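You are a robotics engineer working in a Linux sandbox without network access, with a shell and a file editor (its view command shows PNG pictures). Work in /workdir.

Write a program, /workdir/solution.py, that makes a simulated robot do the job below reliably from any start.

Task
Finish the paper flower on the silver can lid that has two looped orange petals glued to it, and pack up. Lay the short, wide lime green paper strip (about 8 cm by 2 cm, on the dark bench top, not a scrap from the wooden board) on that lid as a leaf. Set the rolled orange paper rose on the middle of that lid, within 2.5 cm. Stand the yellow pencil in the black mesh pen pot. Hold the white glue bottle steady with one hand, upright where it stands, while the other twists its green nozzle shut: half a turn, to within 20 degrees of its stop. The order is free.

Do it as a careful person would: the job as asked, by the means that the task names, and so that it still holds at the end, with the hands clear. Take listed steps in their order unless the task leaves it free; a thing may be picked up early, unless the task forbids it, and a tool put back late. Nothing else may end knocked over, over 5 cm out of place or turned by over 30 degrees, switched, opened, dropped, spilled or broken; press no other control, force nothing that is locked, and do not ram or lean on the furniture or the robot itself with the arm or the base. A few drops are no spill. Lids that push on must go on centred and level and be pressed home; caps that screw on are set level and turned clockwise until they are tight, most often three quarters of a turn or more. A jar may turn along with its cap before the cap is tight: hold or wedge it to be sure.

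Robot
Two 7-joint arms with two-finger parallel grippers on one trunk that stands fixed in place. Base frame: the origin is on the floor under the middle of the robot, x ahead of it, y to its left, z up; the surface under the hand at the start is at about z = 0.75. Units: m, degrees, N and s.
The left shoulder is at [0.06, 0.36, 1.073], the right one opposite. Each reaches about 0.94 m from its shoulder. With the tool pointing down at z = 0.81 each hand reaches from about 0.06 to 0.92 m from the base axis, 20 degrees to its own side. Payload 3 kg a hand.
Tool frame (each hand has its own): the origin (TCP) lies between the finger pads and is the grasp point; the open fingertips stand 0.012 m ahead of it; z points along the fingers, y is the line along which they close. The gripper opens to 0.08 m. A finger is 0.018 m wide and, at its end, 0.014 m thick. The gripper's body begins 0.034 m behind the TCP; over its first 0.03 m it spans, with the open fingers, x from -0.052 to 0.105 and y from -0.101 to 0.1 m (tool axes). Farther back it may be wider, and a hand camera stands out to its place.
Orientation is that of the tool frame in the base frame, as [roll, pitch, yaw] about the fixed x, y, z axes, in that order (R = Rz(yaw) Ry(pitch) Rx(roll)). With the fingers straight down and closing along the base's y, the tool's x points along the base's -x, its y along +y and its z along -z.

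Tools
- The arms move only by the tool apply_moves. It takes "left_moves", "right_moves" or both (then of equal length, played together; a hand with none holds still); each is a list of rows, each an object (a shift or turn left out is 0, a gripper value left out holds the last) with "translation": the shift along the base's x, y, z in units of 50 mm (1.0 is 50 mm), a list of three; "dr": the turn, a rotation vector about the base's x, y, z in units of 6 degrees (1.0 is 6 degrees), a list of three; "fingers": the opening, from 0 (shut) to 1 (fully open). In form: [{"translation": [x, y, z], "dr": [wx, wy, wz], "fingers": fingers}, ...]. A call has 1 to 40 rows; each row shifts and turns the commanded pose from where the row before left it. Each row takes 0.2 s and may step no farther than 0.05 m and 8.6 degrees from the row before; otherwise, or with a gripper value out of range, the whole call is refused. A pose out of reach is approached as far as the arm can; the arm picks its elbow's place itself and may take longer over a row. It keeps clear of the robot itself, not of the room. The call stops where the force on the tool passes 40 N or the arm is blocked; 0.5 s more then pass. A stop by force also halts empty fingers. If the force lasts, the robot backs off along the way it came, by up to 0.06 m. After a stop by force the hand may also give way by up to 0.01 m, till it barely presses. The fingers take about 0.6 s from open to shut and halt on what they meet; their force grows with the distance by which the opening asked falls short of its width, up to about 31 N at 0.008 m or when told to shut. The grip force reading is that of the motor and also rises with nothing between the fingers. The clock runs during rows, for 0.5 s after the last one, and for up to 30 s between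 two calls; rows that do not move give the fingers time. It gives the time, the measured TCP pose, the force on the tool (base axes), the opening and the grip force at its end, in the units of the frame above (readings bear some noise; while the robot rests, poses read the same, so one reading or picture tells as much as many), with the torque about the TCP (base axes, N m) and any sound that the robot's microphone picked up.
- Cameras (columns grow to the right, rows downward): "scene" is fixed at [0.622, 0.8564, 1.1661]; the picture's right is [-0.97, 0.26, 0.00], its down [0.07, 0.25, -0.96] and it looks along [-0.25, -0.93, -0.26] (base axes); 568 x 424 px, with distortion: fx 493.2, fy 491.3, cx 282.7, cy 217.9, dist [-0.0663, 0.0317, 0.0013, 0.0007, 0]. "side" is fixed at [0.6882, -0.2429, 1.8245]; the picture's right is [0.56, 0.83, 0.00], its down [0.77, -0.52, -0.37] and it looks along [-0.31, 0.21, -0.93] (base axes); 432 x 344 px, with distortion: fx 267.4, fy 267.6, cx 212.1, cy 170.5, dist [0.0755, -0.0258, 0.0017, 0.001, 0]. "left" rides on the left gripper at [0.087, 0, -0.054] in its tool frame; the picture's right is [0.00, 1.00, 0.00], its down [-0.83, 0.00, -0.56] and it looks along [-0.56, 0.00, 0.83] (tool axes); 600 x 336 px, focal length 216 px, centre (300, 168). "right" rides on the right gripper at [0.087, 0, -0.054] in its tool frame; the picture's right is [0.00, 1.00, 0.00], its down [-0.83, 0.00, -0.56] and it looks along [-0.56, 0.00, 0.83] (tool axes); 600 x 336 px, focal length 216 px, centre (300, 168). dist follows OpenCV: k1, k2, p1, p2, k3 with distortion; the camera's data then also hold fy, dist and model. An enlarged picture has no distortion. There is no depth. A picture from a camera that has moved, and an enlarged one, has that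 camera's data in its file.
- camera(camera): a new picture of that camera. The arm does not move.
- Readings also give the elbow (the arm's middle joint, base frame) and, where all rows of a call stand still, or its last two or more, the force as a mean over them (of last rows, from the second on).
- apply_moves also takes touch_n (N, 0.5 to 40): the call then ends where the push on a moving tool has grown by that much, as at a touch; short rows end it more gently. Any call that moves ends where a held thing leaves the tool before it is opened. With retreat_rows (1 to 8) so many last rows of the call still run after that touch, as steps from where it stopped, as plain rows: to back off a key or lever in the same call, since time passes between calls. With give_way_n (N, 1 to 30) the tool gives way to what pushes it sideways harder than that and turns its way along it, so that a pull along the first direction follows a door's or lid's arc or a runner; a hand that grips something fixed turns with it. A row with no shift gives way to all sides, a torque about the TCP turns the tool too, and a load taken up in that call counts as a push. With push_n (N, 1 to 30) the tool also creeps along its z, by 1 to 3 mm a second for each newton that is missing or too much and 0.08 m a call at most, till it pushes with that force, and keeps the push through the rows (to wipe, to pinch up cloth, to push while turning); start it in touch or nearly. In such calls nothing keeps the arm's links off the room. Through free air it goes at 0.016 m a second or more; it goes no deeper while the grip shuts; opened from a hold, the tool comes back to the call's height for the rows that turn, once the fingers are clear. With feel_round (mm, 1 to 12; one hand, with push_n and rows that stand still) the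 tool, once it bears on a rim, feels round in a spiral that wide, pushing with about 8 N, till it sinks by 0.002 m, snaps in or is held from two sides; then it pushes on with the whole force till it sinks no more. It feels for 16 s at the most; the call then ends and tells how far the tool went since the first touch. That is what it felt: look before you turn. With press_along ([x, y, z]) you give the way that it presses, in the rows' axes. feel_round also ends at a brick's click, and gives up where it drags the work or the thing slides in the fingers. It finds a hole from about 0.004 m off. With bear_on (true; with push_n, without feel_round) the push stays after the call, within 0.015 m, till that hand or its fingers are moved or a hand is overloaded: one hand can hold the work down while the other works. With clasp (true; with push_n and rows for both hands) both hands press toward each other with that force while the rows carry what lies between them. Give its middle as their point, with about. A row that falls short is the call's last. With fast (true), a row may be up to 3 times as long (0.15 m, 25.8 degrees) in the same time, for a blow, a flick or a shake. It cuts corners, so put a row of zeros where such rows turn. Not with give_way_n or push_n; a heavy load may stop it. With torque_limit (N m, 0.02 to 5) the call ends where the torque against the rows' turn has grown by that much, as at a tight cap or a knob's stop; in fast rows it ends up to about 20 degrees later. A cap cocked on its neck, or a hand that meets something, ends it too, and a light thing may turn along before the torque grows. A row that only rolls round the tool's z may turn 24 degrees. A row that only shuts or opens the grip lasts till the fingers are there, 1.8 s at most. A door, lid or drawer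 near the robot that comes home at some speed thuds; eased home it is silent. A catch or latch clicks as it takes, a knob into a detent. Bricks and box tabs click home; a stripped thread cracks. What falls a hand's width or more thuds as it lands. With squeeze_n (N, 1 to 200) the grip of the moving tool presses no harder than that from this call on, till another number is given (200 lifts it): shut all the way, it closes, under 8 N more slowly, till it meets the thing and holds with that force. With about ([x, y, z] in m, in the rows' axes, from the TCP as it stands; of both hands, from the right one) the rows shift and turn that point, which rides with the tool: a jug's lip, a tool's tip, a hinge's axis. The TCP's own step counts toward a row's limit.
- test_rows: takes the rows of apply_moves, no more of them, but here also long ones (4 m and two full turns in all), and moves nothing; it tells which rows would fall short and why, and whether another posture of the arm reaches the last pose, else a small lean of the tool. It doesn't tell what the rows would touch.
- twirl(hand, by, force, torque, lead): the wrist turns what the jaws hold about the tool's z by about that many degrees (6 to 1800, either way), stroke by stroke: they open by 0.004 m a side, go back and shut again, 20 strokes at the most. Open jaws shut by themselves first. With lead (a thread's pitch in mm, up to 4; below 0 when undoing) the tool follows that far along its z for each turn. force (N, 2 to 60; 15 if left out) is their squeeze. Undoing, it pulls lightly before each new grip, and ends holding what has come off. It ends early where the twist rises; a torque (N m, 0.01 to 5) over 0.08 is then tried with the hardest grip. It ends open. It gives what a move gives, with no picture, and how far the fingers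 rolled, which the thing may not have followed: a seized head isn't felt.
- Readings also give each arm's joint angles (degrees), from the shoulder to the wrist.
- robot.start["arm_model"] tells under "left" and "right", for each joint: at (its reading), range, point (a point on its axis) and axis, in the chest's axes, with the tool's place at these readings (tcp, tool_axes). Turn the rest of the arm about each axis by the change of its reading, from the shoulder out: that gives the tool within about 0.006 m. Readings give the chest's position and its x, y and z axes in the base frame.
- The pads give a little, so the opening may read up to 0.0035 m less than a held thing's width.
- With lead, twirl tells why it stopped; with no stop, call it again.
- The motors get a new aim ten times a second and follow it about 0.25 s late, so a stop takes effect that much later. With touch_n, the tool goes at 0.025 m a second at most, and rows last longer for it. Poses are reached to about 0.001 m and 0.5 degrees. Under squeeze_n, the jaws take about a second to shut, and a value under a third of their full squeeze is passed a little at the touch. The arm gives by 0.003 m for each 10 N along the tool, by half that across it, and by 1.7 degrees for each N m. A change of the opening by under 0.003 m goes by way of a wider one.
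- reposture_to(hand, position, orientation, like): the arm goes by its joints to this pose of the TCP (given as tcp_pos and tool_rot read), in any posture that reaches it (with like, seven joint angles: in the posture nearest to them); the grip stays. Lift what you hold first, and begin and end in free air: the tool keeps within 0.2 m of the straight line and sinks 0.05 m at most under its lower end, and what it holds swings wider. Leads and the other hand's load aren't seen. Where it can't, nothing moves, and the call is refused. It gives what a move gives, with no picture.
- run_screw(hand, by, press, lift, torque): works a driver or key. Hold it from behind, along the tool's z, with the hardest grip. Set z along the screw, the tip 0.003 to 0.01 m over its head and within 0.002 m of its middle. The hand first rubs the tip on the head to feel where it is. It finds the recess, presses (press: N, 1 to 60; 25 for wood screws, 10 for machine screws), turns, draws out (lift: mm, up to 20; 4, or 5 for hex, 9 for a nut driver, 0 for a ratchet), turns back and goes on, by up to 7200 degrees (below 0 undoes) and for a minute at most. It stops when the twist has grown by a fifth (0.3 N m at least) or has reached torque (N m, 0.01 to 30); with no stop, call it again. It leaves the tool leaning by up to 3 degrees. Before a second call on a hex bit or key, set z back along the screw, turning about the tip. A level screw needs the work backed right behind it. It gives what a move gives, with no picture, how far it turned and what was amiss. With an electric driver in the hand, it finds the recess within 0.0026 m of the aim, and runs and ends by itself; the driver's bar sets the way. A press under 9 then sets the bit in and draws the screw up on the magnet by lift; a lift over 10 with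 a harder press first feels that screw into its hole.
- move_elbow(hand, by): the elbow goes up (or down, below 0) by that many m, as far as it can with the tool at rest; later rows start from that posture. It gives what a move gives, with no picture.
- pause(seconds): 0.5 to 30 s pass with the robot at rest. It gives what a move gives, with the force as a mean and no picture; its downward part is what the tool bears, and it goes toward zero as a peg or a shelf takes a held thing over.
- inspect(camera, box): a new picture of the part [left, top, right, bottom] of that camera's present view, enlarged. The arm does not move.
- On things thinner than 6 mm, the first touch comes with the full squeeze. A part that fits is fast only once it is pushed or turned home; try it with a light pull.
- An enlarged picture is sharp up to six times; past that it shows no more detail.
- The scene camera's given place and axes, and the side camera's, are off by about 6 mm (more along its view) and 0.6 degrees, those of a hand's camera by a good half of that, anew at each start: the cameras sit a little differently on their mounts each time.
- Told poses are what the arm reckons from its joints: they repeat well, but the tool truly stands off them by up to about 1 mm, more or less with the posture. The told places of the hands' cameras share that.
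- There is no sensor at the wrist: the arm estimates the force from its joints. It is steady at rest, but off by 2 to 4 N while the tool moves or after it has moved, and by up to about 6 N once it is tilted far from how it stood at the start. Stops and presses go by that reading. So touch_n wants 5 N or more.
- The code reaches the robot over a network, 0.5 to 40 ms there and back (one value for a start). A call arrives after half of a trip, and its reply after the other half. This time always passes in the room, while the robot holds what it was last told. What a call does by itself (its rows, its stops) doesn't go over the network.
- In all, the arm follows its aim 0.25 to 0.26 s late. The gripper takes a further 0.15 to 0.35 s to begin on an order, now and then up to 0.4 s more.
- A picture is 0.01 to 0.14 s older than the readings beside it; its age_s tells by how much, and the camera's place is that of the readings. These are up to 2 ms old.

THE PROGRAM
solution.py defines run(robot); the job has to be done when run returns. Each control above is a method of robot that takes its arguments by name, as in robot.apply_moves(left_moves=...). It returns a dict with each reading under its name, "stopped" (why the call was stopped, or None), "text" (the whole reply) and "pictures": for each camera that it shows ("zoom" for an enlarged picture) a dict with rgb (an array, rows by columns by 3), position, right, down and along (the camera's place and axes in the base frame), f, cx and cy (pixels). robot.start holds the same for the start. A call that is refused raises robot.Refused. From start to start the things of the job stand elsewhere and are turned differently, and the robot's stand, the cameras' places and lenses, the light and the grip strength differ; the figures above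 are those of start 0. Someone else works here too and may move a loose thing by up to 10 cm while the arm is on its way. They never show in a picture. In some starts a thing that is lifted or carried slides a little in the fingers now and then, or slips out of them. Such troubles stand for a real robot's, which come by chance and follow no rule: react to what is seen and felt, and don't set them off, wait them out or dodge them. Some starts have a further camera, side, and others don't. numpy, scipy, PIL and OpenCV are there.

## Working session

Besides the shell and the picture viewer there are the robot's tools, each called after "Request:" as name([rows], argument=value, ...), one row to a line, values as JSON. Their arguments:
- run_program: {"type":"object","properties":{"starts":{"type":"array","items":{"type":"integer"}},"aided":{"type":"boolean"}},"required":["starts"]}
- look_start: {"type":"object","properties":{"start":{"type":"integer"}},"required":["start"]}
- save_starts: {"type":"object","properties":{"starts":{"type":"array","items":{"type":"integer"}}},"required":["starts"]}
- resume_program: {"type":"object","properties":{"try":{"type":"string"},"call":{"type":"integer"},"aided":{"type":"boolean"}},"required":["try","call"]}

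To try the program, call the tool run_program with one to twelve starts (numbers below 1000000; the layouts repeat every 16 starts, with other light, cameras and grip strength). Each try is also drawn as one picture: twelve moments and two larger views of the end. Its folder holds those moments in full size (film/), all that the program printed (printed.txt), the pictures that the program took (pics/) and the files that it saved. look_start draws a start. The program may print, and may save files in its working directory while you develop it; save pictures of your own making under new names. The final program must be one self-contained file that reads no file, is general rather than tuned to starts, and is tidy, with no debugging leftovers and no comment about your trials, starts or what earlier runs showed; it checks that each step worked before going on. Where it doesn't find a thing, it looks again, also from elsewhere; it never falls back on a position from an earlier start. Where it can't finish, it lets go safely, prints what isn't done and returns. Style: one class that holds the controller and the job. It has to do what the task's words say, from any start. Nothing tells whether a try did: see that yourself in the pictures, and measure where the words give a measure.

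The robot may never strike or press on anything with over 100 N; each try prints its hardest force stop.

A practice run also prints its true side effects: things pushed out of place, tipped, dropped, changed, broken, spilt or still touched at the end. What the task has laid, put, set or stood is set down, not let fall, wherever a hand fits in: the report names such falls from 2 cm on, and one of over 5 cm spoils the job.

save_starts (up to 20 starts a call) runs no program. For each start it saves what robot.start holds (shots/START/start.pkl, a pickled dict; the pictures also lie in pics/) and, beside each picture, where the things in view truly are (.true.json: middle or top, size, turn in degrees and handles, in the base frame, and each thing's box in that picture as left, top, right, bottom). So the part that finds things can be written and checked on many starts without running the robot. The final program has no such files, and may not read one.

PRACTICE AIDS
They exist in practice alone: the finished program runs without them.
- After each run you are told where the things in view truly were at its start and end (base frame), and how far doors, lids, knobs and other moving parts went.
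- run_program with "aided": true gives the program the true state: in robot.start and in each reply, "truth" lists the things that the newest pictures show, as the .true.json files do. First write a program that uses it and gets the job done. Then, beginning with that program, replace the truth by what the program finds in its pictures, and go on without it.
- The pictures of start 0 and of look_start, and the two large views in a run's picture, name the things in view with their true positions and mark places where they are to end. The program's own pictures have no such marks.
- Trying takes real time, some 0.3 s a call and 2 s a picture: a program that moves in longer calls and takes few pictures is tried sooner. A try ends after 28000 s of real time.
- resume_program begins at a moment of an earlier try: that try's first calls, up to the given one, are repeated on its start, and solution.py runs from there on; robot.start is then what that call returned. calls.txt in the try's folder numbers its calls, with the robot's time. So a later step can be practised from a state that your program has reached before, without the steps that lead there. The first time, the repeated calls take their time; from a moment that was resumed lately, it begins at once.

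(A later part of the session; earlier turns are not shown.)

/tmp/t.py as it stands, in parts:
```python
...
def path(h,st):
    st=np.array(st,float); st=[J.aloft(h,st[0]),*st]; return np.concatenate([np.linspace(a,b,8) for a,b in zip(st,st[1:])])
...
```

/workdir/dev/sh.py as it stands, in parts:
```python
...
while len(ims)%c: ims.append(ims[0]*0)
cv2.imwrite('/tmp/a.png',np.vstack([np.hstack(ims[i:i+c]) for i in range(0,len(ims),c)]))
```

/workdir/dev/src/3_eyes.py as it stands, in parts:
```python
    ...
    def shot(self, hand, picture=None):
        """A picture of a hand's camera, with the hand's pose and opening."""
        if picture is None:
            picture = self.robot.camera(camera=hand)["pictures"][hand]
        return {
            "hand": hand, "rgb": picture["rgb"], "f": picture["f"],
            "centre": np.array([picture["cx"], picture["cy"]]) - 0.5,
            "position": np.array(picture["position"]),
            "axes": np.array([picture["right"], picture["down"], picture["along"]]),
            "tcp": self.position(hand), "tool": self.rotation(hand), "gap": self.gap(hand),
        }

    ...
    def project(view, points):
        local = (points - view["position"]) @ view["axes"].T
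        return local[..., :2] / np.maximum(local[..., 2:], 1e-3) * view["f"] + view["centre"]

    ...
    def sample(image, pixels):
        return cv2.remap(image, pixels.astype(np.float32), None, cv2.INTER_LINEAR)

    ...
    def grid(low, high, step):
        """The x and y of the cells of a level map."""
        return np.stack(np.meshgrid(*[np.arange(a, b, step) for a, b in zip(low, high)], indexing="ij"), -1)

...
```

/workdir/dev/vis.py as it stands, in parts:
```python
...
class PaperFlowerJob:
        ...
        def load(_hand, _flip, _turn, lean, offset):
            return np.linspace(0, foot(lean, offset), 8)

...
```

Request:
run_program(starts=[1200,1201,1202,1203,1204,1205,1206,1207])

```text
start 1200: the program ran to its end; ended at 223 s after 146 calls; force stops 0; side effects: none; picture: runs/037_start1200/film.png
truly, at the start (base frame, m): paper strip middle [0.48, -0.25, 0.75], its own corners [[0.439, -0.239, 0.75], [0.438, -0.258, 0.75], [0.521, -0.261, 0.75], [0.522, -0.242, 0.75]], 100% lying open; can lid with two petals middle [0.76, -0.169, 0.791], turned -90.0 degrees; paper rose middle [0.729, -0.002, 0.801], turned -21.0 degrees; pencil middle [0.371, -0.004, 0.753], turned -61.0 degrees; pen pot middle [0.463, 0.284, 0.799], turned 138.0 degrees; glue bottle middle [0.45, -0.311, 0.808], turned -116.0 degrees; glue nozzle middle [0.45, -0.311, 0.879], turned to 180.0 degrees (shut 0.0, open 180.0); glue bottle collar middle [0.45, -0.311, 0.861], turned -116.0 degrees; tassel stand middle [0.772, 0.117, 0.838], turned -90.0 degrees; paper scrap middle [0.742, 0.125, 0.79], its own corners [[0.734, 0.161, 0.79], [0.723, 0.091, 0.79], [0.748, 0.083, 0.79], [0.764, 0.167, 0.79]], 100% lying open; paper scrap middle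 [0.724, 0.15, 0.79], its own corners [[0.714, 0.157, 0.79], [0.719, 0.144, 0.79], [0.729, 0.136, 0.79], [0.733, 0.162, 0.79]], 100% lying open; glue gun switch middle [0.67, 0.395, 0.907], slid to 0.0 (shut 0.0, open 0.012); paper basket middle [0.872, 0.098, 0.832], turned -110.0 degrees; hot glue stick middle [0.631, 0.388, 0.884], slid to 0.0 (shut 0.0, open 0.044); paper scrap middle [0.818, 0.156, 0.79], its own corners [[0.812, 0.176, 0.79], [0.81, 0.141, 0.79], [0.823, 0.13, 0.79], [0.827, 0.178, 0.79]], 100% lying open
truly, at the end (base frame, m): paper strip middle [0.748, -0.18, 0.793], its own corners [[0.761, -0.142, 0.792], [0.742, -0.141, 0.792], [0.735, -0.214, 0.793], [0.755, -0.216, 0.792]], 100% lying open; can lid with two petals middle [0.76, -0.169, 0.791], turned -90.0 degrees; paper rose middle [0.763, -0.169, 0.803], turned -66.0 degrees; pencil middle [0.468, 0.298, 0.823], turned 86.0 degrees; pen pot middle [0.463, 0.284, 0.799], turned 138.0 degrees; glue bottle middle [0.451, -0.312, 0.808], turned -116.0 degrees; glue nozzle middle [0.451, -0.312, 0.879], turned to 0.0 degrees (shut 0.0, open 180.0); water bowl middle [0.39, 0.56, 0.778], turned -90.0 degrees; glue bottle collar middle [0.451, -0.312, 0.861], turned -116.0 degrees
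truly, parts that move: glue nozzle turns from 0 (shut) to 180 (open) degrees: 180 at the start, -0 to 180 on the way, 0 at the end; glue gun switch slides from 0 (shut) to 12 (open) mm: 0 at the start, 0 to 0 on the way, 0 at the end; hot glue stick slides from 0 (shut) to 44 (open) mm: 0 at the start, 0 to 0 on the way, 0 at the end; glue gun trigger slides from 0 (shut) to 10 (open) mm: -0 at the start, -0 to -0 on the way, -0 at the end
Could not yet set the rose on the lid: the rose has moved
All done.

start 1201: the program ran to its end; ended at 256 s after 166 calls; force stops 0; side effects: none; picture: runs/037_start1201/film.png
truly, at the start (base frame, m): paper strip middle [0.43, -0.15, 0.75], its own corners [[0.389, -0.139, 0.75], [0.388, -0.158, 0.75], [0.471, -0.161, 0.75], [0.472, -0.142, 0.75]], 100% lying open; can lid with two petals middle [0.71, -0.069, 0.791], turned -90.0 degrees; paper rose middle [0.658, 0.1, 0.801], turned 75.0 degrees; pencil middle [0.45, 0.176, 0.753], turned 3.0 degrees; pen pot middle [0.251, 0.227, 0.799], turned 166.0 degrees; glue bottle middle [0.347, 0.111, 0.808], turned 52.0 degrees; glue nozzle middle [0.347, 0.111, 0.879], turned to 180.0 degrees (shut 0.0, open 180.0); glue gun switch middle [0.62, 0.495, 0.907], slid to 0.0 (shut 0.0, open 0.012); hot glue stick middle [0.581, 0.488, 0.884], slid to 0.0 (shut 0.0, open 0.044); ruler middle [0.735, -0.154, 0.791], turned -121.0 degrees; paper sheet middle [0.62, -0.17, 0.751], its own corners [[0.59, -0.058, 0.75], [0.567, -0.279, 0.751], [0.654, -0.285, 0.751], [0.671, -0.058, 0.75]], 100% lying open; paper petal middle [0.753, -0.066, 0.802], its own corners [[0.735, -0.06, 0.793], [0.738, -0.079, 0.792], [0.769, -0.073, 0.806], [0.766, -0.054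, 0.806]], 99% lying open; paper petal middle [0.744, -0.044, 0.801], its own corners [[0.725, -0.044, 0.792], [0.734, -0.061, 0.793], [0.762, -0.044, 0.804], [0.753, -0.028, 0.804]], 100% lying open; glue gun middle [0.671, 0.504, 0.838], turned 10.0 degrees; glue bottle collar middle [0.347, 0.111, 0.861], turned 52.0 degrees; paper strip middle [0.757, -0.179, 0.792], its own corners [[0.715, -0.171, 0.792], [0.715, -0.191, 0.792], [0.798, -0.188, 0.793], [0.798, -0.168, 0.792]], 100% lying open
truly, at the end (base frame, m): paper strip middle [0.693, -0.081, 0.793], its own corners [[0.723, -0.059, 0.792], [0.708, -0.045, 0.792], [0.665, -0.103, 0.79], [0.681, -0.114, 0.791]], 98% lying open; can lid with two petals middle [0.71, -0.069, 0.791], turned -90.0 degrees; paper rose middle [0.712, -0.068, 0.803], turned 33.0 degrees; pencil middle [0.239, 0.233, 0.823], turned 155.0 degrees; pen pot middle [0.251, 0.227, 0.799], turned 166.0 degrees; glue bottle middle [0.347, 0.111, 0.808], turned 52.0 degrees; glue nozzle middle [0.347, 0.111, 0.879], turned to 0.0 degrees (shut 0.0, open 180.0); hot glue stick middle [0.581, 0.488, 0.884], slid to 0.0 (shut 0.0, open 0.044); glue gun switch middle [0.62, 0.495, 0.907], slid to 0.0 (shut 0.0, open 0.012); water bowl middle [0.34, 0.66, 0.778], turned -90.0 degrees
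truly, parts that move: glue nozzle turns from 0 (shut) to 180 (open) degrees: 180 at the start, -0 to 180 on the way, 0 at the end; glue gun switch slides from 0 (shut) to 12 (open) mm: 0 at the start, 0 to 0 on the way, 0 at the end; hot glue stick slides from 0 (shut) to 44 (open) mm: 0 at the start, 0 to 0 on the way, 0 at the end
Could not yet lay the strip on the lid: the pinch missed the strip
Could not yet set the rose on the lid: the rose has moved
All done.

start 1202: the program ran to its end; ended at 261 s after 162 calls; force stops 0; side effects: none; picture: runs/037_start1202/film.png
truly, at the start (base frame, m): paper strip middle [0.43, -0.2, 0.75], its own corners [[0.389, -0.189, 0.75], [0.388, -0.209, 0.75], [0.471, -0.211, 0.75], [0.472, -0.192, 0.75]], 100% lying open; can lid with two petals middle [0.709, -0.119, 0.791], turned -90.0 degrees; paper rose middle [0.68, 0.054, 0.801], turned 28.0 degrees; pencil middle [0.27, -0.063, 0.753], turned -51.0 degrees; pen pot middle [0.288, 0.283, 0.799], turned -166.0 degrees; glue bottle middle [0.564, 0.01, 0.808], turned -102.0 degrees; glue nozzle middle [0.564, 0.01, 0.879], turned to 180.0 degrees (shut 0.0, open 180.0); glue bottle collar middle [0.564, 0.01, 0.861], turned -102.0 degrees; paper petal middle [0.753, -0.116, 0.802], its own corners [[0.735, -0.11, 0.793], [0.738, -0.129, 0.792], [0.769, -0.123, 0.806], [0.766, -0.104, 0.806]], 99% lying open; ruler middle [0.735, -0.204, 0.791], turned -121.0 degrees; glue gun switch middle [0.621, 0.445, 0.907], slid to 0.0 (shut 0.0, open 0.012); paper petal middle [0.744, -0.094, 0.801], its own corners [[0.725, -0.094, 0.792], [0.734, -0.111, 0.793], [0.762, -0.094, 0.804], [0.753, -0.078, 0.804]], 100% lying open; paper strip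 middle [0.757, -0.23, 0.792], its own corners [[0.715, -0.221, 0.792], [0.715, -0.241, 0.792], [0.798, -0.238, 0.793], [0.798, -0.218, 0.792]], 100% lying open; hot glue stick middle [0.581, 0.438, 0.884], slid to 0.0 (shut 0.0, open 0.044); paper strip middle [0.78, -0.264, 0.792], its own corners [[0.802, -0.227, 0.79], [0.744, -0.287, 0.794], [0.758, -0.3, 0.794], [0.816, -0.241, 0.79]], 100% lying open; paper strip middle [0.785, -0.27, 0.795], its own corners [[0.792, -0.228, 0.792], [0.761, -0.304, 0.803], [0.779, -0.311, 0.803], [0.81, -0.236, 0.792]], 100% lying open
truly, at the end (base frame, m): paper strip middle [0.695, -0.124, 0.792], its own corners [[0.724, -0.096, 0.792], [0.708, -0.086, 0.792], [0.669, -0.149, 0.792], [0.685, -0.159, 0.792]], 100% lying open; can lid with two petals middle [0.71, -0.119, 0.791], turned -90.0 degrees; paper rose middle [0.713, -0.12, 0.804], turned -9.0 degrees; pencil middle [0.277, 0.294, 0.824], turned -45.0 degrees; pen pot middle [0.288, 0.283, 0.799], turned -166.0 degrees; glue bottle middle [0.563, 0.009, 0.808], turned -102.0 degrees; glue nozzle middle [0.563, 0.009, 0.879], turned to 0.0 degrees (shut 0.0, open 180.0); water bowl middle [0.34, 0.61, 0.778], turned -90.0 degrees; hot glue stick middle [0.581, 0.438, 0.884], slid to 0.0 (shut 0.0, open 0.044); glue gun switch middle [0.621, 0.445, 0.907], slid to 0.0 (shut 0.0, open 0.012)
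truly, parts that move: glue nozzle turns from 0 (shut) to 180 (open) degrees: 180 at the start, 0 to 180 on the way, 0 at the end; glue gun switch slides from 0 (shut) to 12 (open) mm: 0 at the start, 0 to 0 on the way, 0 at the end; hot glue stick slides from 0 (shut) to 44 (open) mm: 0 at the start, 0 to 0 on the way, 0 at the end; glue gun trigger slides from 0 (shut) to 10 (open) mm: -0 at the start, -0 to -0 on the way, -0 at the end
Could not yet twist the glue nozzle shut: no hand has a clear way there
Could not yet set the rose on the lid: the rose has moved
All done.

start 1203: the program ran to its end; ended at 210 s after 140 calls; force stops 0; side effects: none; picture: runs/037_start1203/film.png
truly, at the start (base frame, m): paper strip middle [0.43, -0.2, 0.75], its own corners [[0.389, -0.189, 0.75], [0.388, -0.209, 0.75], [0.471, -0.211, 0.75], [0.472, -0.192, 0.75]], 100% lying open; can lid with two petals middle [0.709, -0.119, 0.791], turned -90.0 degrees; paper rose middle [0.652, 0.076, 0.801], turned -97.0 degrees; pencil middle [0.46, -0.064, 0.753], turned 117.0 degrees; pen pot middle [0.255, 0.073, 0.799], turned -28.0 degrees; glue bottle middle [0.234, -0.074, 0.808], turned -73.0 degrees; glue nozzle middle [0.234, -0.074, 0.879], turned to 180.0 degrees (shut 0.0, open 180.0); tassel stand middle [0.722, 0.167, 0.838], turned -90.0 degrees; paper scrap middle [0.692, 0.175, 0.79], its own corners [[0.684, 0.211, 0.79], [0.673, 0.141, 0.79], [0.698, 0.133, 0.79], [0.714, 0.217, 0.79]], 100% lying open; paper scrap middle [0.674, 0.2, 0.79], its own corners [[0.664, 0.206, 0.79], [0.669, 0.194, 0.79], [0.679, 0.186, 0.79], [0.683, 0.212, 0.79]], 100% lying open; paper basket middle [0.822, 0.148, 0.832], turned -110.0 degrees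; paper scrap middle [0.768, 0.206, 0.79], its own corners [[0.763, 0.226, 0.79], [0.76, 0.191, 0.79], [0.773, 0.18, 0.79], [0.778, 0.228, 0.79]], 100% lying open; glue gun switch middle [0.621, 0.445, 0.907], slid to 0.0 (shut 0.0, open 0.012); paper scrap middle [0.813, 0.213, 0.79], its own corners [[0.78, 0.229, 0.79], [0.775, 0.183, 0.79], [0.85, 0.2, 0.79], [0.848, 0.238, 0.79]], 100% lying open; long thin paper offcut middle [0.783, 0.023, 0.79], its own corners [[0.747, 0.115, 0.79], [0.814, -0.071, 0.79], [0.818, -0.07, 0.79], [0.751, 0.116, 0.79]], 100% lying open; long bamboo stick middle [0.8, 0.017, 0.793], turned -177.0 degrees
truly, at the end (base frame, m): paper strip middle [0.694, -0.122, 0.792], its own corners [[0.721, -0.093, 0.792], [0.704, -0.084, 0.792], [0.668, -0.148, 0.792], [0.686, -0.157, 0.792]], 100% lying open; can lid with two petals middle [0.71, -0.119, 0.791], turned -90.0 degrees; paper rose middle [0.712, -0.117, 0.803], turned -109.0 degrees; pencil middle [0.242, 0.078, 0.823], turned 168.0 degrees; pen pot middle [0.255, 0.073, 0.799], turned -28.0 degrees; glue bottle middle [0.235, -0.073, 0.808], turned -64.0 degrees; glue nozzle middle [0.235, -0.073, 0.879], turned to 0.0 degrees (shut 0.0, open 180.0); water bowl middle [0.34, 0.61, 0.778], turned -90.0 degrees; hot glue stick middle [0.581, 0.438, 0.884], slid to 0.0 (shut 0.0, open 0.044); glue gun switch middle [0.621, 0.445, 0.907], slid to 0.0 (shut 0.0, open 0.012)
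truly, parts that move: glue nozzle turns from 0 (shut) to 180 (open) degrees: 180 at the start, -0 to 180 on the way, 0 at the end; glue gun switch slides from 0 (shut) to 12 (open) mm: 0 at the start, 0 to 0 on the way, 0 at the end; hot glue stick slides from 0 (shut) to 44 (open) mm: 0 at the start, 0 to 0 on the way, 0 at the end; glue gun trigger slides from 0 (shut) to 10 (open) mm: -0 at the start, -0 to -0 on the way, -0 at the end
All done.

start 1204: the program ran to its end; ended at 241 s after 157 calls; force stops 0; side effects: none; picture: runs/037_start1204/film.png
truly, at the start (base frame, m): paper strip middle [0.429, -0.2, 0.75], its own corners [[0.387, -0.194, 0.75], [0.388, -0.213, 0.75], [0.471, -0.207, 0.75], [0.47, -0.188, 0.75]], 100% lying open; can lid with two petals middle [0.709, -0.119, 0.791], turned -90.0 degrees; paper rose middle [0.685, 0.063, 0.801], turned 128.0 degrees; pencil middle [0.294, -0.046, 0.753], turned -160.0 degrees; pen pot middle [0.459, 0.274, 0.799], turned -68.0 degrees; glue bottle middle [0.446, -0.226, 0.808], turned -118.0 degrees; glue nozzle middle [0.446, -0.226, 0.879], turned to 180.0 degrees (shut 0.0, open 180.0); glue bottle collar middle [0.446, -0.226, 0.861], turned -118.0 degrees; tassel stand middle [0.722, 0.167, 0.838], turned -90.0 degrees; paper scrap middle [0.692, 0.175, 0.79], its own corners [[0.684, 0.211, 0.79], [0.673, 0.141, 0.79], [0.698, 0.133, 0.79], [0.714, 0.217, 0.79]], 100% lying open; paper scrap middle [0.674, 0.2, 0.79], its own corners [[0.664, 0.206, 0.79], [0.669, 0.194, 0.79], [0.679, 0.186, 0.79], [0.683, 0.212, 0.79]], 100% lying open; paper basket middle [0.822, 0.148, 0.832], turned -110.0 degrees; long thin paper offcut middle [0.783, 0.023, 0.79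], its own corners [[0.747, 0.115, 0.79], [0.814, -0.071, 0.79], [0.818, -0.07, 0.79], [0.751, 0.116, 0.79]], 100% lying open; paper scrap middle [0.768, 0.206, 0.79], its own corners [[0.763, 0.226, 0.79], [0.76, 0.191, 0.79], [0.773, 0.18, 0.79], [0.778, 0.228, 0.79]], 100% lying open; paper scrap middle [0.78, -0.004, 0.79], its own corners [[0.765, 0.005, 0.79], [0.773, -0.009, 0.79], [0.792, -0.016, 0.79], [0.791, 0.003, 0.79]], 100% lying open; paper scrap middle [0.772, -0.023, 0.79], its own corners [[0.747, 0.011, 0.79], [0.788, -0.063, 0.79], [0.798, -0.056, 0.79], [0.756, 0.017, 0.79]], 100% lying open
truly, at the end (base frame, m): paper strip middle [0.692, -0.116, 0.793], its own corners [[0.713, -0.15, 0.792], [0.726, -0.136, 0.792], [0.674, -0.085, 0.792], [0.66, -0.098, 0.793]], 100% lying open; can lid with two petals middle [0.71, -0.119, 0.791], turned -90.0 degrees; paper rose middle [0.712, -0.12, 0.803], turned 87.0 degrees; pencil middle [0.454, 0.289, 0.824], turned -67.0 degrees; pen pot middle [0.459, 0.274, 0.799], turned -68.0 degrees; glue bottle middle [0.447, -0.241, 0.808], turned -109.0 degrees; glue nozzle middle [0.447, -0.241, 0.879], turned to 0.0 degrees (shut 0.0, open 180.0); water bowl middle [0.34, 0.61, 0.778], turned -90.0 degrees; hot glue stick middle [0.581, 0.438, 0.884], slid to 0.0 (shut 0.0, open 0.044); glue gun switch middle [0.621, 0.445, 0.907], slid to 0.0 (shut 0.0, open 0.012)
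truly, parts that move: glue nozzle turns from 0 (shut) to 180 (open) degrees: 180 at the start, -0 to 180 on the way, 0 at the end; hot glue stick slides from 0 (shut) to 44 (open) mm: 0 at the start, 0 to 0 on the way, 0 at the end; glue gun switch slides from 0 (shut) to 12 (open) mm: 0 at the start, 0 to 0 on the way, 0 at the end; glue gun trigger slides from 0 (shut) to 10 (open) mm: -0 at the start, -0 to -0 on the way, -0 at the end
All done.

start 1205: the program ran to its end; ended at 252 s after 157 calls; force stops 0; side effects: none; picture: runs/037_start1205/film.png
truly, at the start (base frame, m): paper strip middle [0.48, -0.15, 0.75], its own corners [[0.439, -0.139, 0.75], [0.438, -0.158, 0.75], [0.521, -0.161, 0.75], [0.522, -0.142, 0.75]], 100% lying open; can lid with two petals middle [0.76, -0.069, 0.791], turned -90.0 degrees; paper rose middle [0.717, 0.041, 0.801], turned -18.0 degrees; pencil middle [0.349, -0.005, 0.753], turned 121.0 degrees; pen pot middle [0.382, 0.156, 0.799], turned -142.0 degrees; glue bottle middle [0.522, -0.021, 0.808], turned 34.0 degrees; glue nozzle middle [0.522, -0.021, 0.879], turned to 180.0 degrees (shut 0.0, open 180.0); glue bottle collar middle [0.522, -0.021, 0.861], turned 34.0 degrees; glue gun switch middle [0.67, 0.495, 0.907], slid to 0.0 (shut 0.0, open 0.012); hot glue stick middle [0.631, 0.488, 0.884], slid to 0.0 (shut 0.0, open 0.044); tassel stand middle [0.772, 0.217, 0.838], turned -90.0 degrees; paper scrap middle [0.724, 0.25, 0.79], its own corners [[0.714, 0.257, 0.79], [0.719, 0.244, 0.79], [0.729, 0.236, 0.79], [0.733, 0.262, 0.79]], 100% lying open; paper scrap middle [0.742, 0.225, 0.79], its own corners [[0.734, 0.261, 0.79], [0.723, 0.191, 0.79], [0.748, 0.183, 0.79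], [0.764, 0.267, 0.79]], 100% lying open; glue gun middle [0.721, 0.504, 0.838], turned 10.0 degrees; glue gun trigger middle [0.716, 0.503, 0.849], slid to -0.0 (shut 0.0, open 0.01); paper sheet middle [0.67, -0.17, 0.751], its own corners [[0.64, -0.058, 0.75], [0.617, -0.279, 0.751], [0.704, -0.285, 0.751], [0.721, -0.058, 0.75]], 100% lying open
truly, at the end (base frame, m): paper strip middle [0.743, -0.078, 0.793], its own corners [[0.773, -0.051, 0.792], [0.757, -0.04, 0.792], [0.716, -0.101, 0.791], [0.732, -0.112, 0.791]], 100% lying open; can lid with two petals middle [0.76, -0.069, 0.791], turned -90.0 degrees; paper rose middle [0.761, -0.068, 0.803], turned -30.0 degrees; pencil middle [0.367, 0.161, 0.824], turned -21.0 degrees; pen pot middle [0.382, 0.156, 0.799], turned -142.0 degrees; glue bottle middle [0.523, -0.022, 0.808], turned 34.0 degrees; glue nozzle middle [0.523, -0.022, 0.879], turned to 0.0 degrees (shut 0.0, open 180.0)
truly, parts that move: glue nozzle turns from 0 (shut) to 180 (open) degrees: 180 at the start, -0 to 180 on the way, 0 at the end; glue gun switch slides from 0 (shut) to 12 (open) mm: 0 at the start, 0 to 0 on the way, 0 at the end; hot glue stick slides from 0 (shut) to 44 (open) mm: 0 at the start, 0 to 0 on the way, 0 at the end; glue gun trigger slides from 0 (shut) to 10 (open) mm: -0 at the start, -0 to -0 on the way, -0 at the end
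Could not yet twist the glue nozzle shut: no hand has a clear way there
All done.

start 1206: the program ran to its end; ended at 211 s after 140 calls; force stops 0; side effects: none; picture: runs/037_start1206/film.png
truly, at the start (base frame, m): paper strip middle [0.43, -0.25, 0.75], its own corners [[0.389, -0.239, 0.75], [0.388, -0.258, 0.75], [0.471, -0.261, 0.75], [0.472, -0.242, 0.75]], 100% lying open; can lid with two petals middle [0.71, -0.169, 0.791], turned -90.0 degrees; paper rose middle [0.649, -0.075, 0.801], turned -8.0 degrees; pencil middle [0.274, -0.07, 0.753], turned 134.0 degrees; pen pot middle [0.314, 0.097, 0.799], turned 135.0 degrees; glue bottle middle [0.497, 0.008, 0.808], turned -107.0 degrees; glue nozzle middle [0.497, 0.008, 0.879], turned to 180.0 degrees (shut 0.0, open 180.0); glue bottle collar middle [0.497, 0.008, 0.861], turned -107.0 degrees; glue gun switch middle [0.62, 0.395, 0.907], slid to 0.0 (shut 0.0, open 0.012); hot glue stick middle [0.581, 0.388, 0.884], slid to 0.0 (shut 0.0, open 0.044); tassel stand middle [0.722, 0.117, 0.838], turned -90.0 degrees; paper scrap middle [0.674, 0.15, 0.79], its own corners [[0.664, 0.157, 0.79], [0.669, 0.144, 0.79], [0.679, 0.136, 0.79], [0.683, 0.162, 0.79]], 100% lying open; paper scrap middle [0.692, 0.125, 0.79], its own corners [[0.684, 0.161, 0.79], [0.673, 0.091, 0.79], [0.698, 0.083, 0.79], [0.714, 0.167, 0.79]], 100% lying open; glue gun middle [0.671, 0.404, 0.838], turned 10.0 degrees; glue gun trigger middle [0.666, 0.403, 0.849], slid to -0.0 (shut 0.0, open 0.01); paper scrap middle [0.768, 0.156, 0.79], its own corners [[0.762, 0.176, 0.79], [0.76, 0.141, 0.79], [0.773, 0.13, 0.79], [0.777, 0.178, 0.79]], 100% lying open
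truly, at the end (base frame, m): paper strip middle [0.697, -0.186, 0.793], its own corners [[0.711, -0.148, 0.792], [0.691, -0.146, 0.792], [0.683, -0.219, 0.791], [0.702, -0.221, 0.791]], 100% lying open; can lid with two petals middle [0.71, -0.169, 0.791], turned -90.0 degrees; paper rose middle [0.712, -0.168, 0.803], turned -21.0 degrees; pencil middle [0.299, 0.102, 0.825], turned -14.0 degrees; pen pot middle [0.314, 0.097, 0.799], turned 135.0 degrees; glue bottle middle [0.497, 0.008, 0.808], turned -107.0 degrees; glue nozzle middle [0.497, 0.008, 0.879], turned to 0.0 degrees (shut 0.0, open 180.0); water bowl middle [0.34, 0.56, 0.778], turned -90.0 degrees
truly, parts that move: glue nozzle turns from 0 (shut) to 180 (open) degrees: 180 at the start, -0 to 180 on the way, 0 at the end; glue gun switch slides from 0 (shut) to 12 (open) mm: 0 at the start, 0 to 0 on the way, 0 at the end; hot glue stick slides from 0 (shut) to 44 (open) mm: 0 at the start, 0 to 0 on the way, 0 at the end; glue gun trigger slides from 0 (shut) to 10 (open) mm: -0 at the start, -0 to -0 on the way, -0 at the end
All done.

start 1207: the program ran to its end; ended at 215 s after 138 calls; force stops 0; side effects: none; picture: runs/037_start1207/film.png
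truly, at the start (base frame, m): paper strip middle [0.48, -0.25, 0.75], its own corners [[0.439, -0.239, 0.75], [0.438, -0.259, 0.75], [0.521, -0.261, 0.75], [0.522, -0.242, 0.75]], 100% lying open; can lid with two petals middle [0.759, -0.169, 0.791], turned -90.0 degrees; paper rose middle [0.749, -0.027, 0.801], turned 71.0 degrees; pencil middle [0.308, -0.189, 0.753], turned -120.0 degrees; pen pot middle [0.354, 0.195, 0.799], turned -133.0 degrees; glue bottle middle [0.613, 0.009, 0.808], turned 162.0 degrees; glue nozzle middle [0.613, 0.009, 0.879], turned to 180.0 degrees (shut 0.0, open 180.0); glue bottle collar middle [0.613, 0.009, 0.861], turned 162.0 degrees; hot glue stick middle [0.631, 0.388, 0.884], slid to 0.0 (shut 0.0, open 0.044); glue gun switch middle [0.671, 0.395, 0.907], slid to 0.0 (shut 0.0, open 0.012); paper sheet middle [0.67, -0.27, 0.751], its own corners [[0.64, -0.158, 0.75], [0.617, -0.379, 0.751], [0.704, -0.385, 0.751], [0.721, -0.159, 0.75]], 100% lying open; ruler middle [0.785, -0.254, 0.791], turned -121.0 degrees; paper strip middle [0.807, -0.28, 0.792], its own corners [[0.765, -0.271, 0.792], [0.765, -0.291, 0.792], [0.848, -0.288, 0.793], [0.848, -0.268, 0.792]], 100% lying open; can lid middle [0.825, -0.365, 0.791], turned -90.0 degrees; paper strip middle [0.835, -0.32, 0.795], its own corners [[0.842, -0.278, 0.792], [0.811, -0.354, 0.803], [0.829, -0.361, 0.803], [0.86, -0.286, 0.792]], 100% lying open; paper strip middle [0.83, -0.314, 0.792], its own corners [[0.852, -0.277, 0.79], [0.794, -0.337, 0.794], [0.808, -0.35, 0.794], [0.866, -0.291, 0.79]], 100% lying open
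truly, at the end (base frame, m): paper strip middle [0.742, -0.179, 0.793], its own corners [[0.77, -0.15, 0.792], [0.753, -0.14, 0.792], [0.716, -0.204, 0.791], [0.733, -0.214, 0.791]], 100% lying open; can lid with two petals middle [0.76, -0.169, 0.791], turned -90.0 degrees; paper rose middle [0.76, -0.17, 0.803], turned 59.0 degrees; pencil middle [0.35, 0.21, 0.825], turned -74.0 degrees; pen pot middle [0.354, 0.195, 0.799], turned -133.0 degrees; glue bottle middle [0.613, 0.008, 0.808], turned 172.0 degrees; glue nozzle middle [0.613, 0.008, 0.879], turned to 0.0 degrees (shut 0.0, open 180.0); water bowl middle [0.39, 0.56, 0.778], turned -90.0 degrees
truly, parts that move: glue nozzle turns from 0 (shut) to 180 (open) degrees: 180 at the start, -0 to 180 on the way, 0 at the end; hot glue stick slides from 0 (shut) to 44 (open) mm: 0 at the start, 0 to 0 on the way, 0 at the end; glue gun switch slides from 0 (shut) to 12 (open) mm: 0 at the start, 0 to 0 on the way, 0 at the end; glue gun trigger slides from 0 (shut) to 10 (open) mm: -0 at the start, -0 to -0 on the way, -0 at the end
All done.
```

```bash
cd /workdir && for s in 1202 1205; do echo $s; sed -n 17,62p runs/037_start$s/calls.txt | awk '{printf "%s:%s:%s ",$1,$2,substr($4,1,4)}'; echo; done; ls runs/037_start1200/pics | tail -24 | tr '\n' ' '
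```

```text
1202
17:21.8:appl 18:21.8:came 19:31.0:repo 20:31.0:test 21:32.3:appl 22:32.3:came 23:32.4:insp 24:35.6:appl 25:39.3:repo 26:39.3:test 27:40.6:appl 28:41.9:appl 29:42.8:repo 30:47.2:repo 31:47.3:test 32:51.6:repo 33:53.7:appl 34:56.6:repo 35:59.5:repo 36:59.5:test 37:60.8:appl 38:60.8:came 39:60.9:insp 40:64.6:appl 41:68.8:repo 42:68.8:test 43:70.1:appl 44:72.2:appl 45:75.7:repo 46:75.8:test 47:77.8:appl 48:77.9:came 49:78.0:insp 50:81.4:appl 51:84.5:appl 52:84.5:came 53:84.6:insp 54:86.6:appl 55:88.1:appl 56:90.4:appl 57:94.7:appl 58:95.8:appl 59:98.6:appl 60:98.6:came 61:98.7:insp 62:100.7:appl 
1205
17:21.3:appl 18:21.4:came 19:30.6:repo 20:30.6:test 21:31.9:appl 22:31.9:came 23:32.0:insp 24:35.2:appl 25:37.8:repo 26:41.5:repo 27:41.5:test 28:42.9:appl 29:44.2:appl 30:45.1:repo 31:45.9:repo 32:48.8:appl 33:51.8:repo 34:55.1:repo 35:55.1:test 36:57.2:appl 37:57.2:came 38:57.3:insp 39:60.8:appl 40:64.0:repo 41:67.2:repo 42:67.2:test 43:68.6:appl 44:69.9:appl 45:73.5:repo 46:73.5:test 47:74.8:appl 48:74.8:came 49:75.0:insp 50:76.9:appl 51:81.6:appl 52:81.7:came 53:81.8:insp 54:84.7:appl 55:86.2:appl 56:88.5:appl 57:92.8:appl 58:93.9:appl 59:96.7:appl 60:96.7:came 61:96.8:insp 62:98.7:appl 
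107_left.json 107_left.png 114_right.json 114_right.png 116_right.json 116_right.png 124_right.json 124_right.png 133_right.json 133_right.png 139_right.json 139_right.png 141_right.json 141_right.png 148_right.json 148_right.png 150_right.json 150_right.png 157_right.json 157_right.png 165_right.json 165_right.png 170_right.json 170_right.png 
```

View /workdir/runs/037_start1202/film.png

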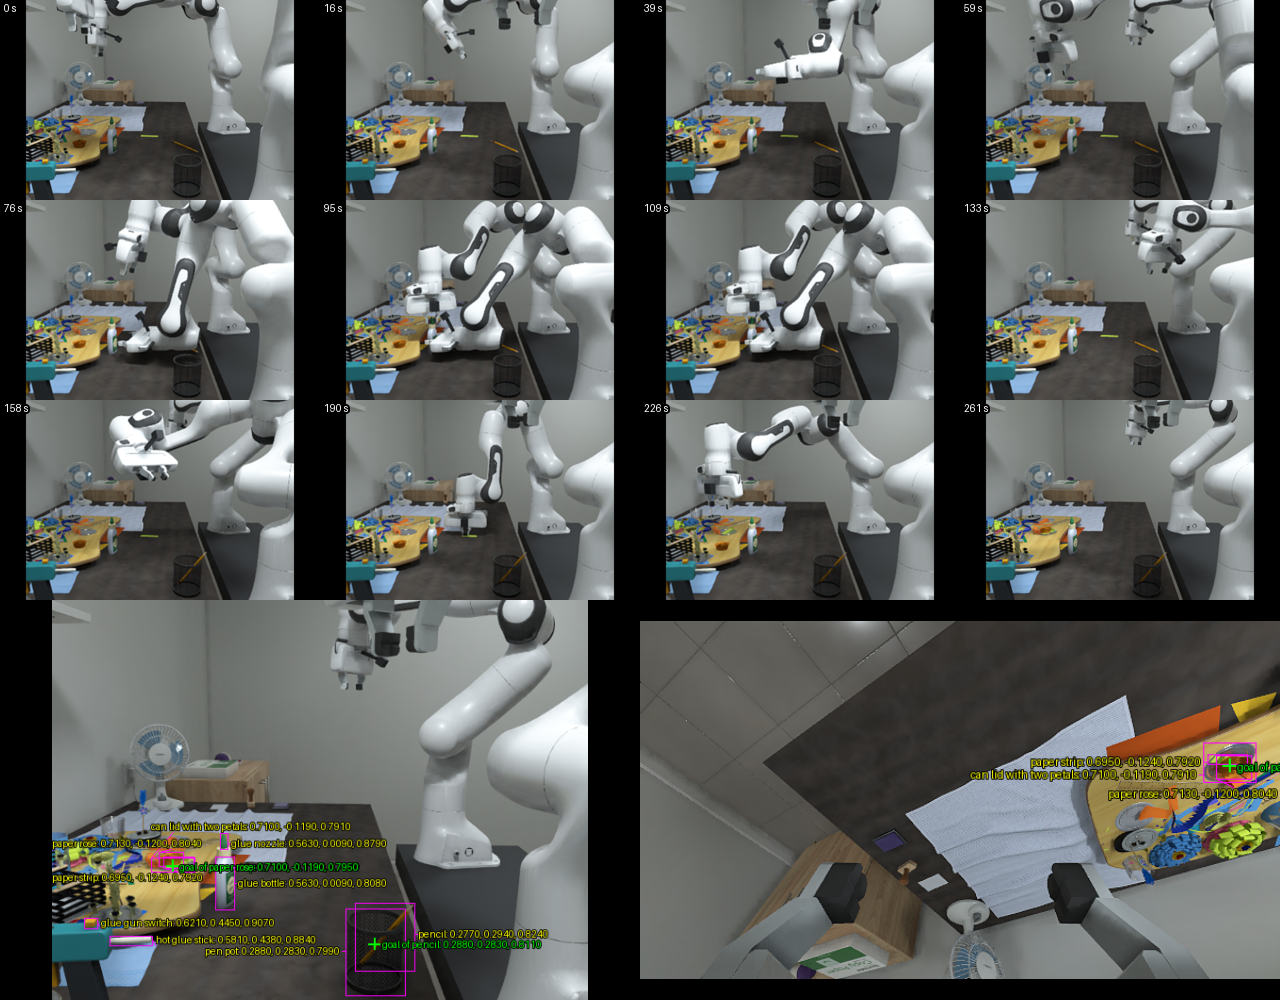

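```bash
cd /workdir && cat > /tmp/r.py <<'E'
import sys,glob,json,cv2,numpy as np
sys.path.insert(0,'dev'); from vis import PaperFlowerJob as J
rows=[]
for r,(x,y) in (('037_start1200',(0.729,-0.002)),('037_start1201',(0.658,0.1)),('037_start1202',(0.68,0.054))):
    F=sorted(glob.glob(f'runs/{r}/pics/*_[lr]*t.json')); ims=[]
    for f in [F[3]]+F[-7:-3]:
        d=json.load(open(f)); im=cv2.imread(f[:-4]+'png')
        v=dict(position=np.array(d['position']),axes=np.array([d['right'],d['down'],d['along']]),f=d['f'],centre=np.array([d['cx'],d['cy']])-.5)
        g=J.grid([x-.12,y-.12],[x+.1199,y+.1199],0.001); m=J.sample(im,J.project(v,np.dstack([g,np.full(g.shape[:2],0.805)])))
        cv2.circle(m,(120,120),27,(255,0,0),1); cv2.putText(m,r[-4:]+' '+f.split('/')[-1][:-5],(3,12),0,.45,(0,0,255),1); ims.append(m)
    rows.append(np.hstack(ims))
cv2.imwrite('/tmp/a.png',np.vstack(rows))
E
python /tmp/r.py
```

```text
(no output)
```

View /tmp/a.png

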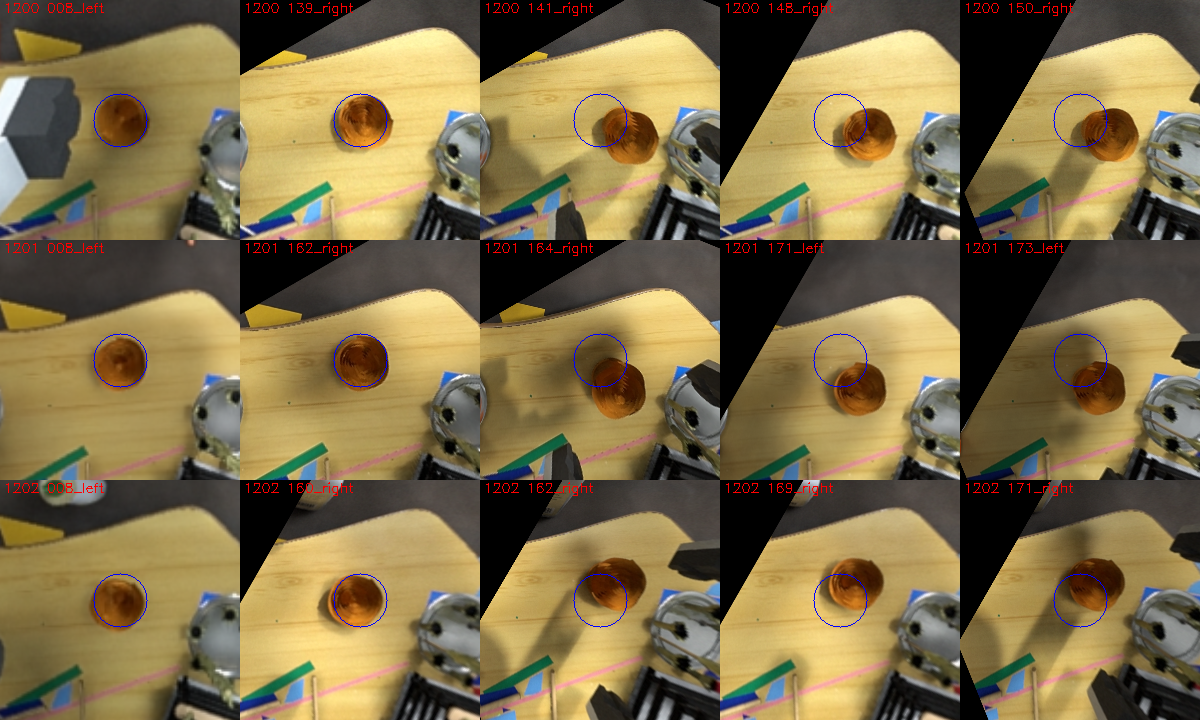

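```bash
cd /workdir && md5sum solution.py && wc solution.py
```

```text
371d9e3d3d1d26959e8ede0648e00aa8  solution.py
 1216  7317 64849 solution.py
```

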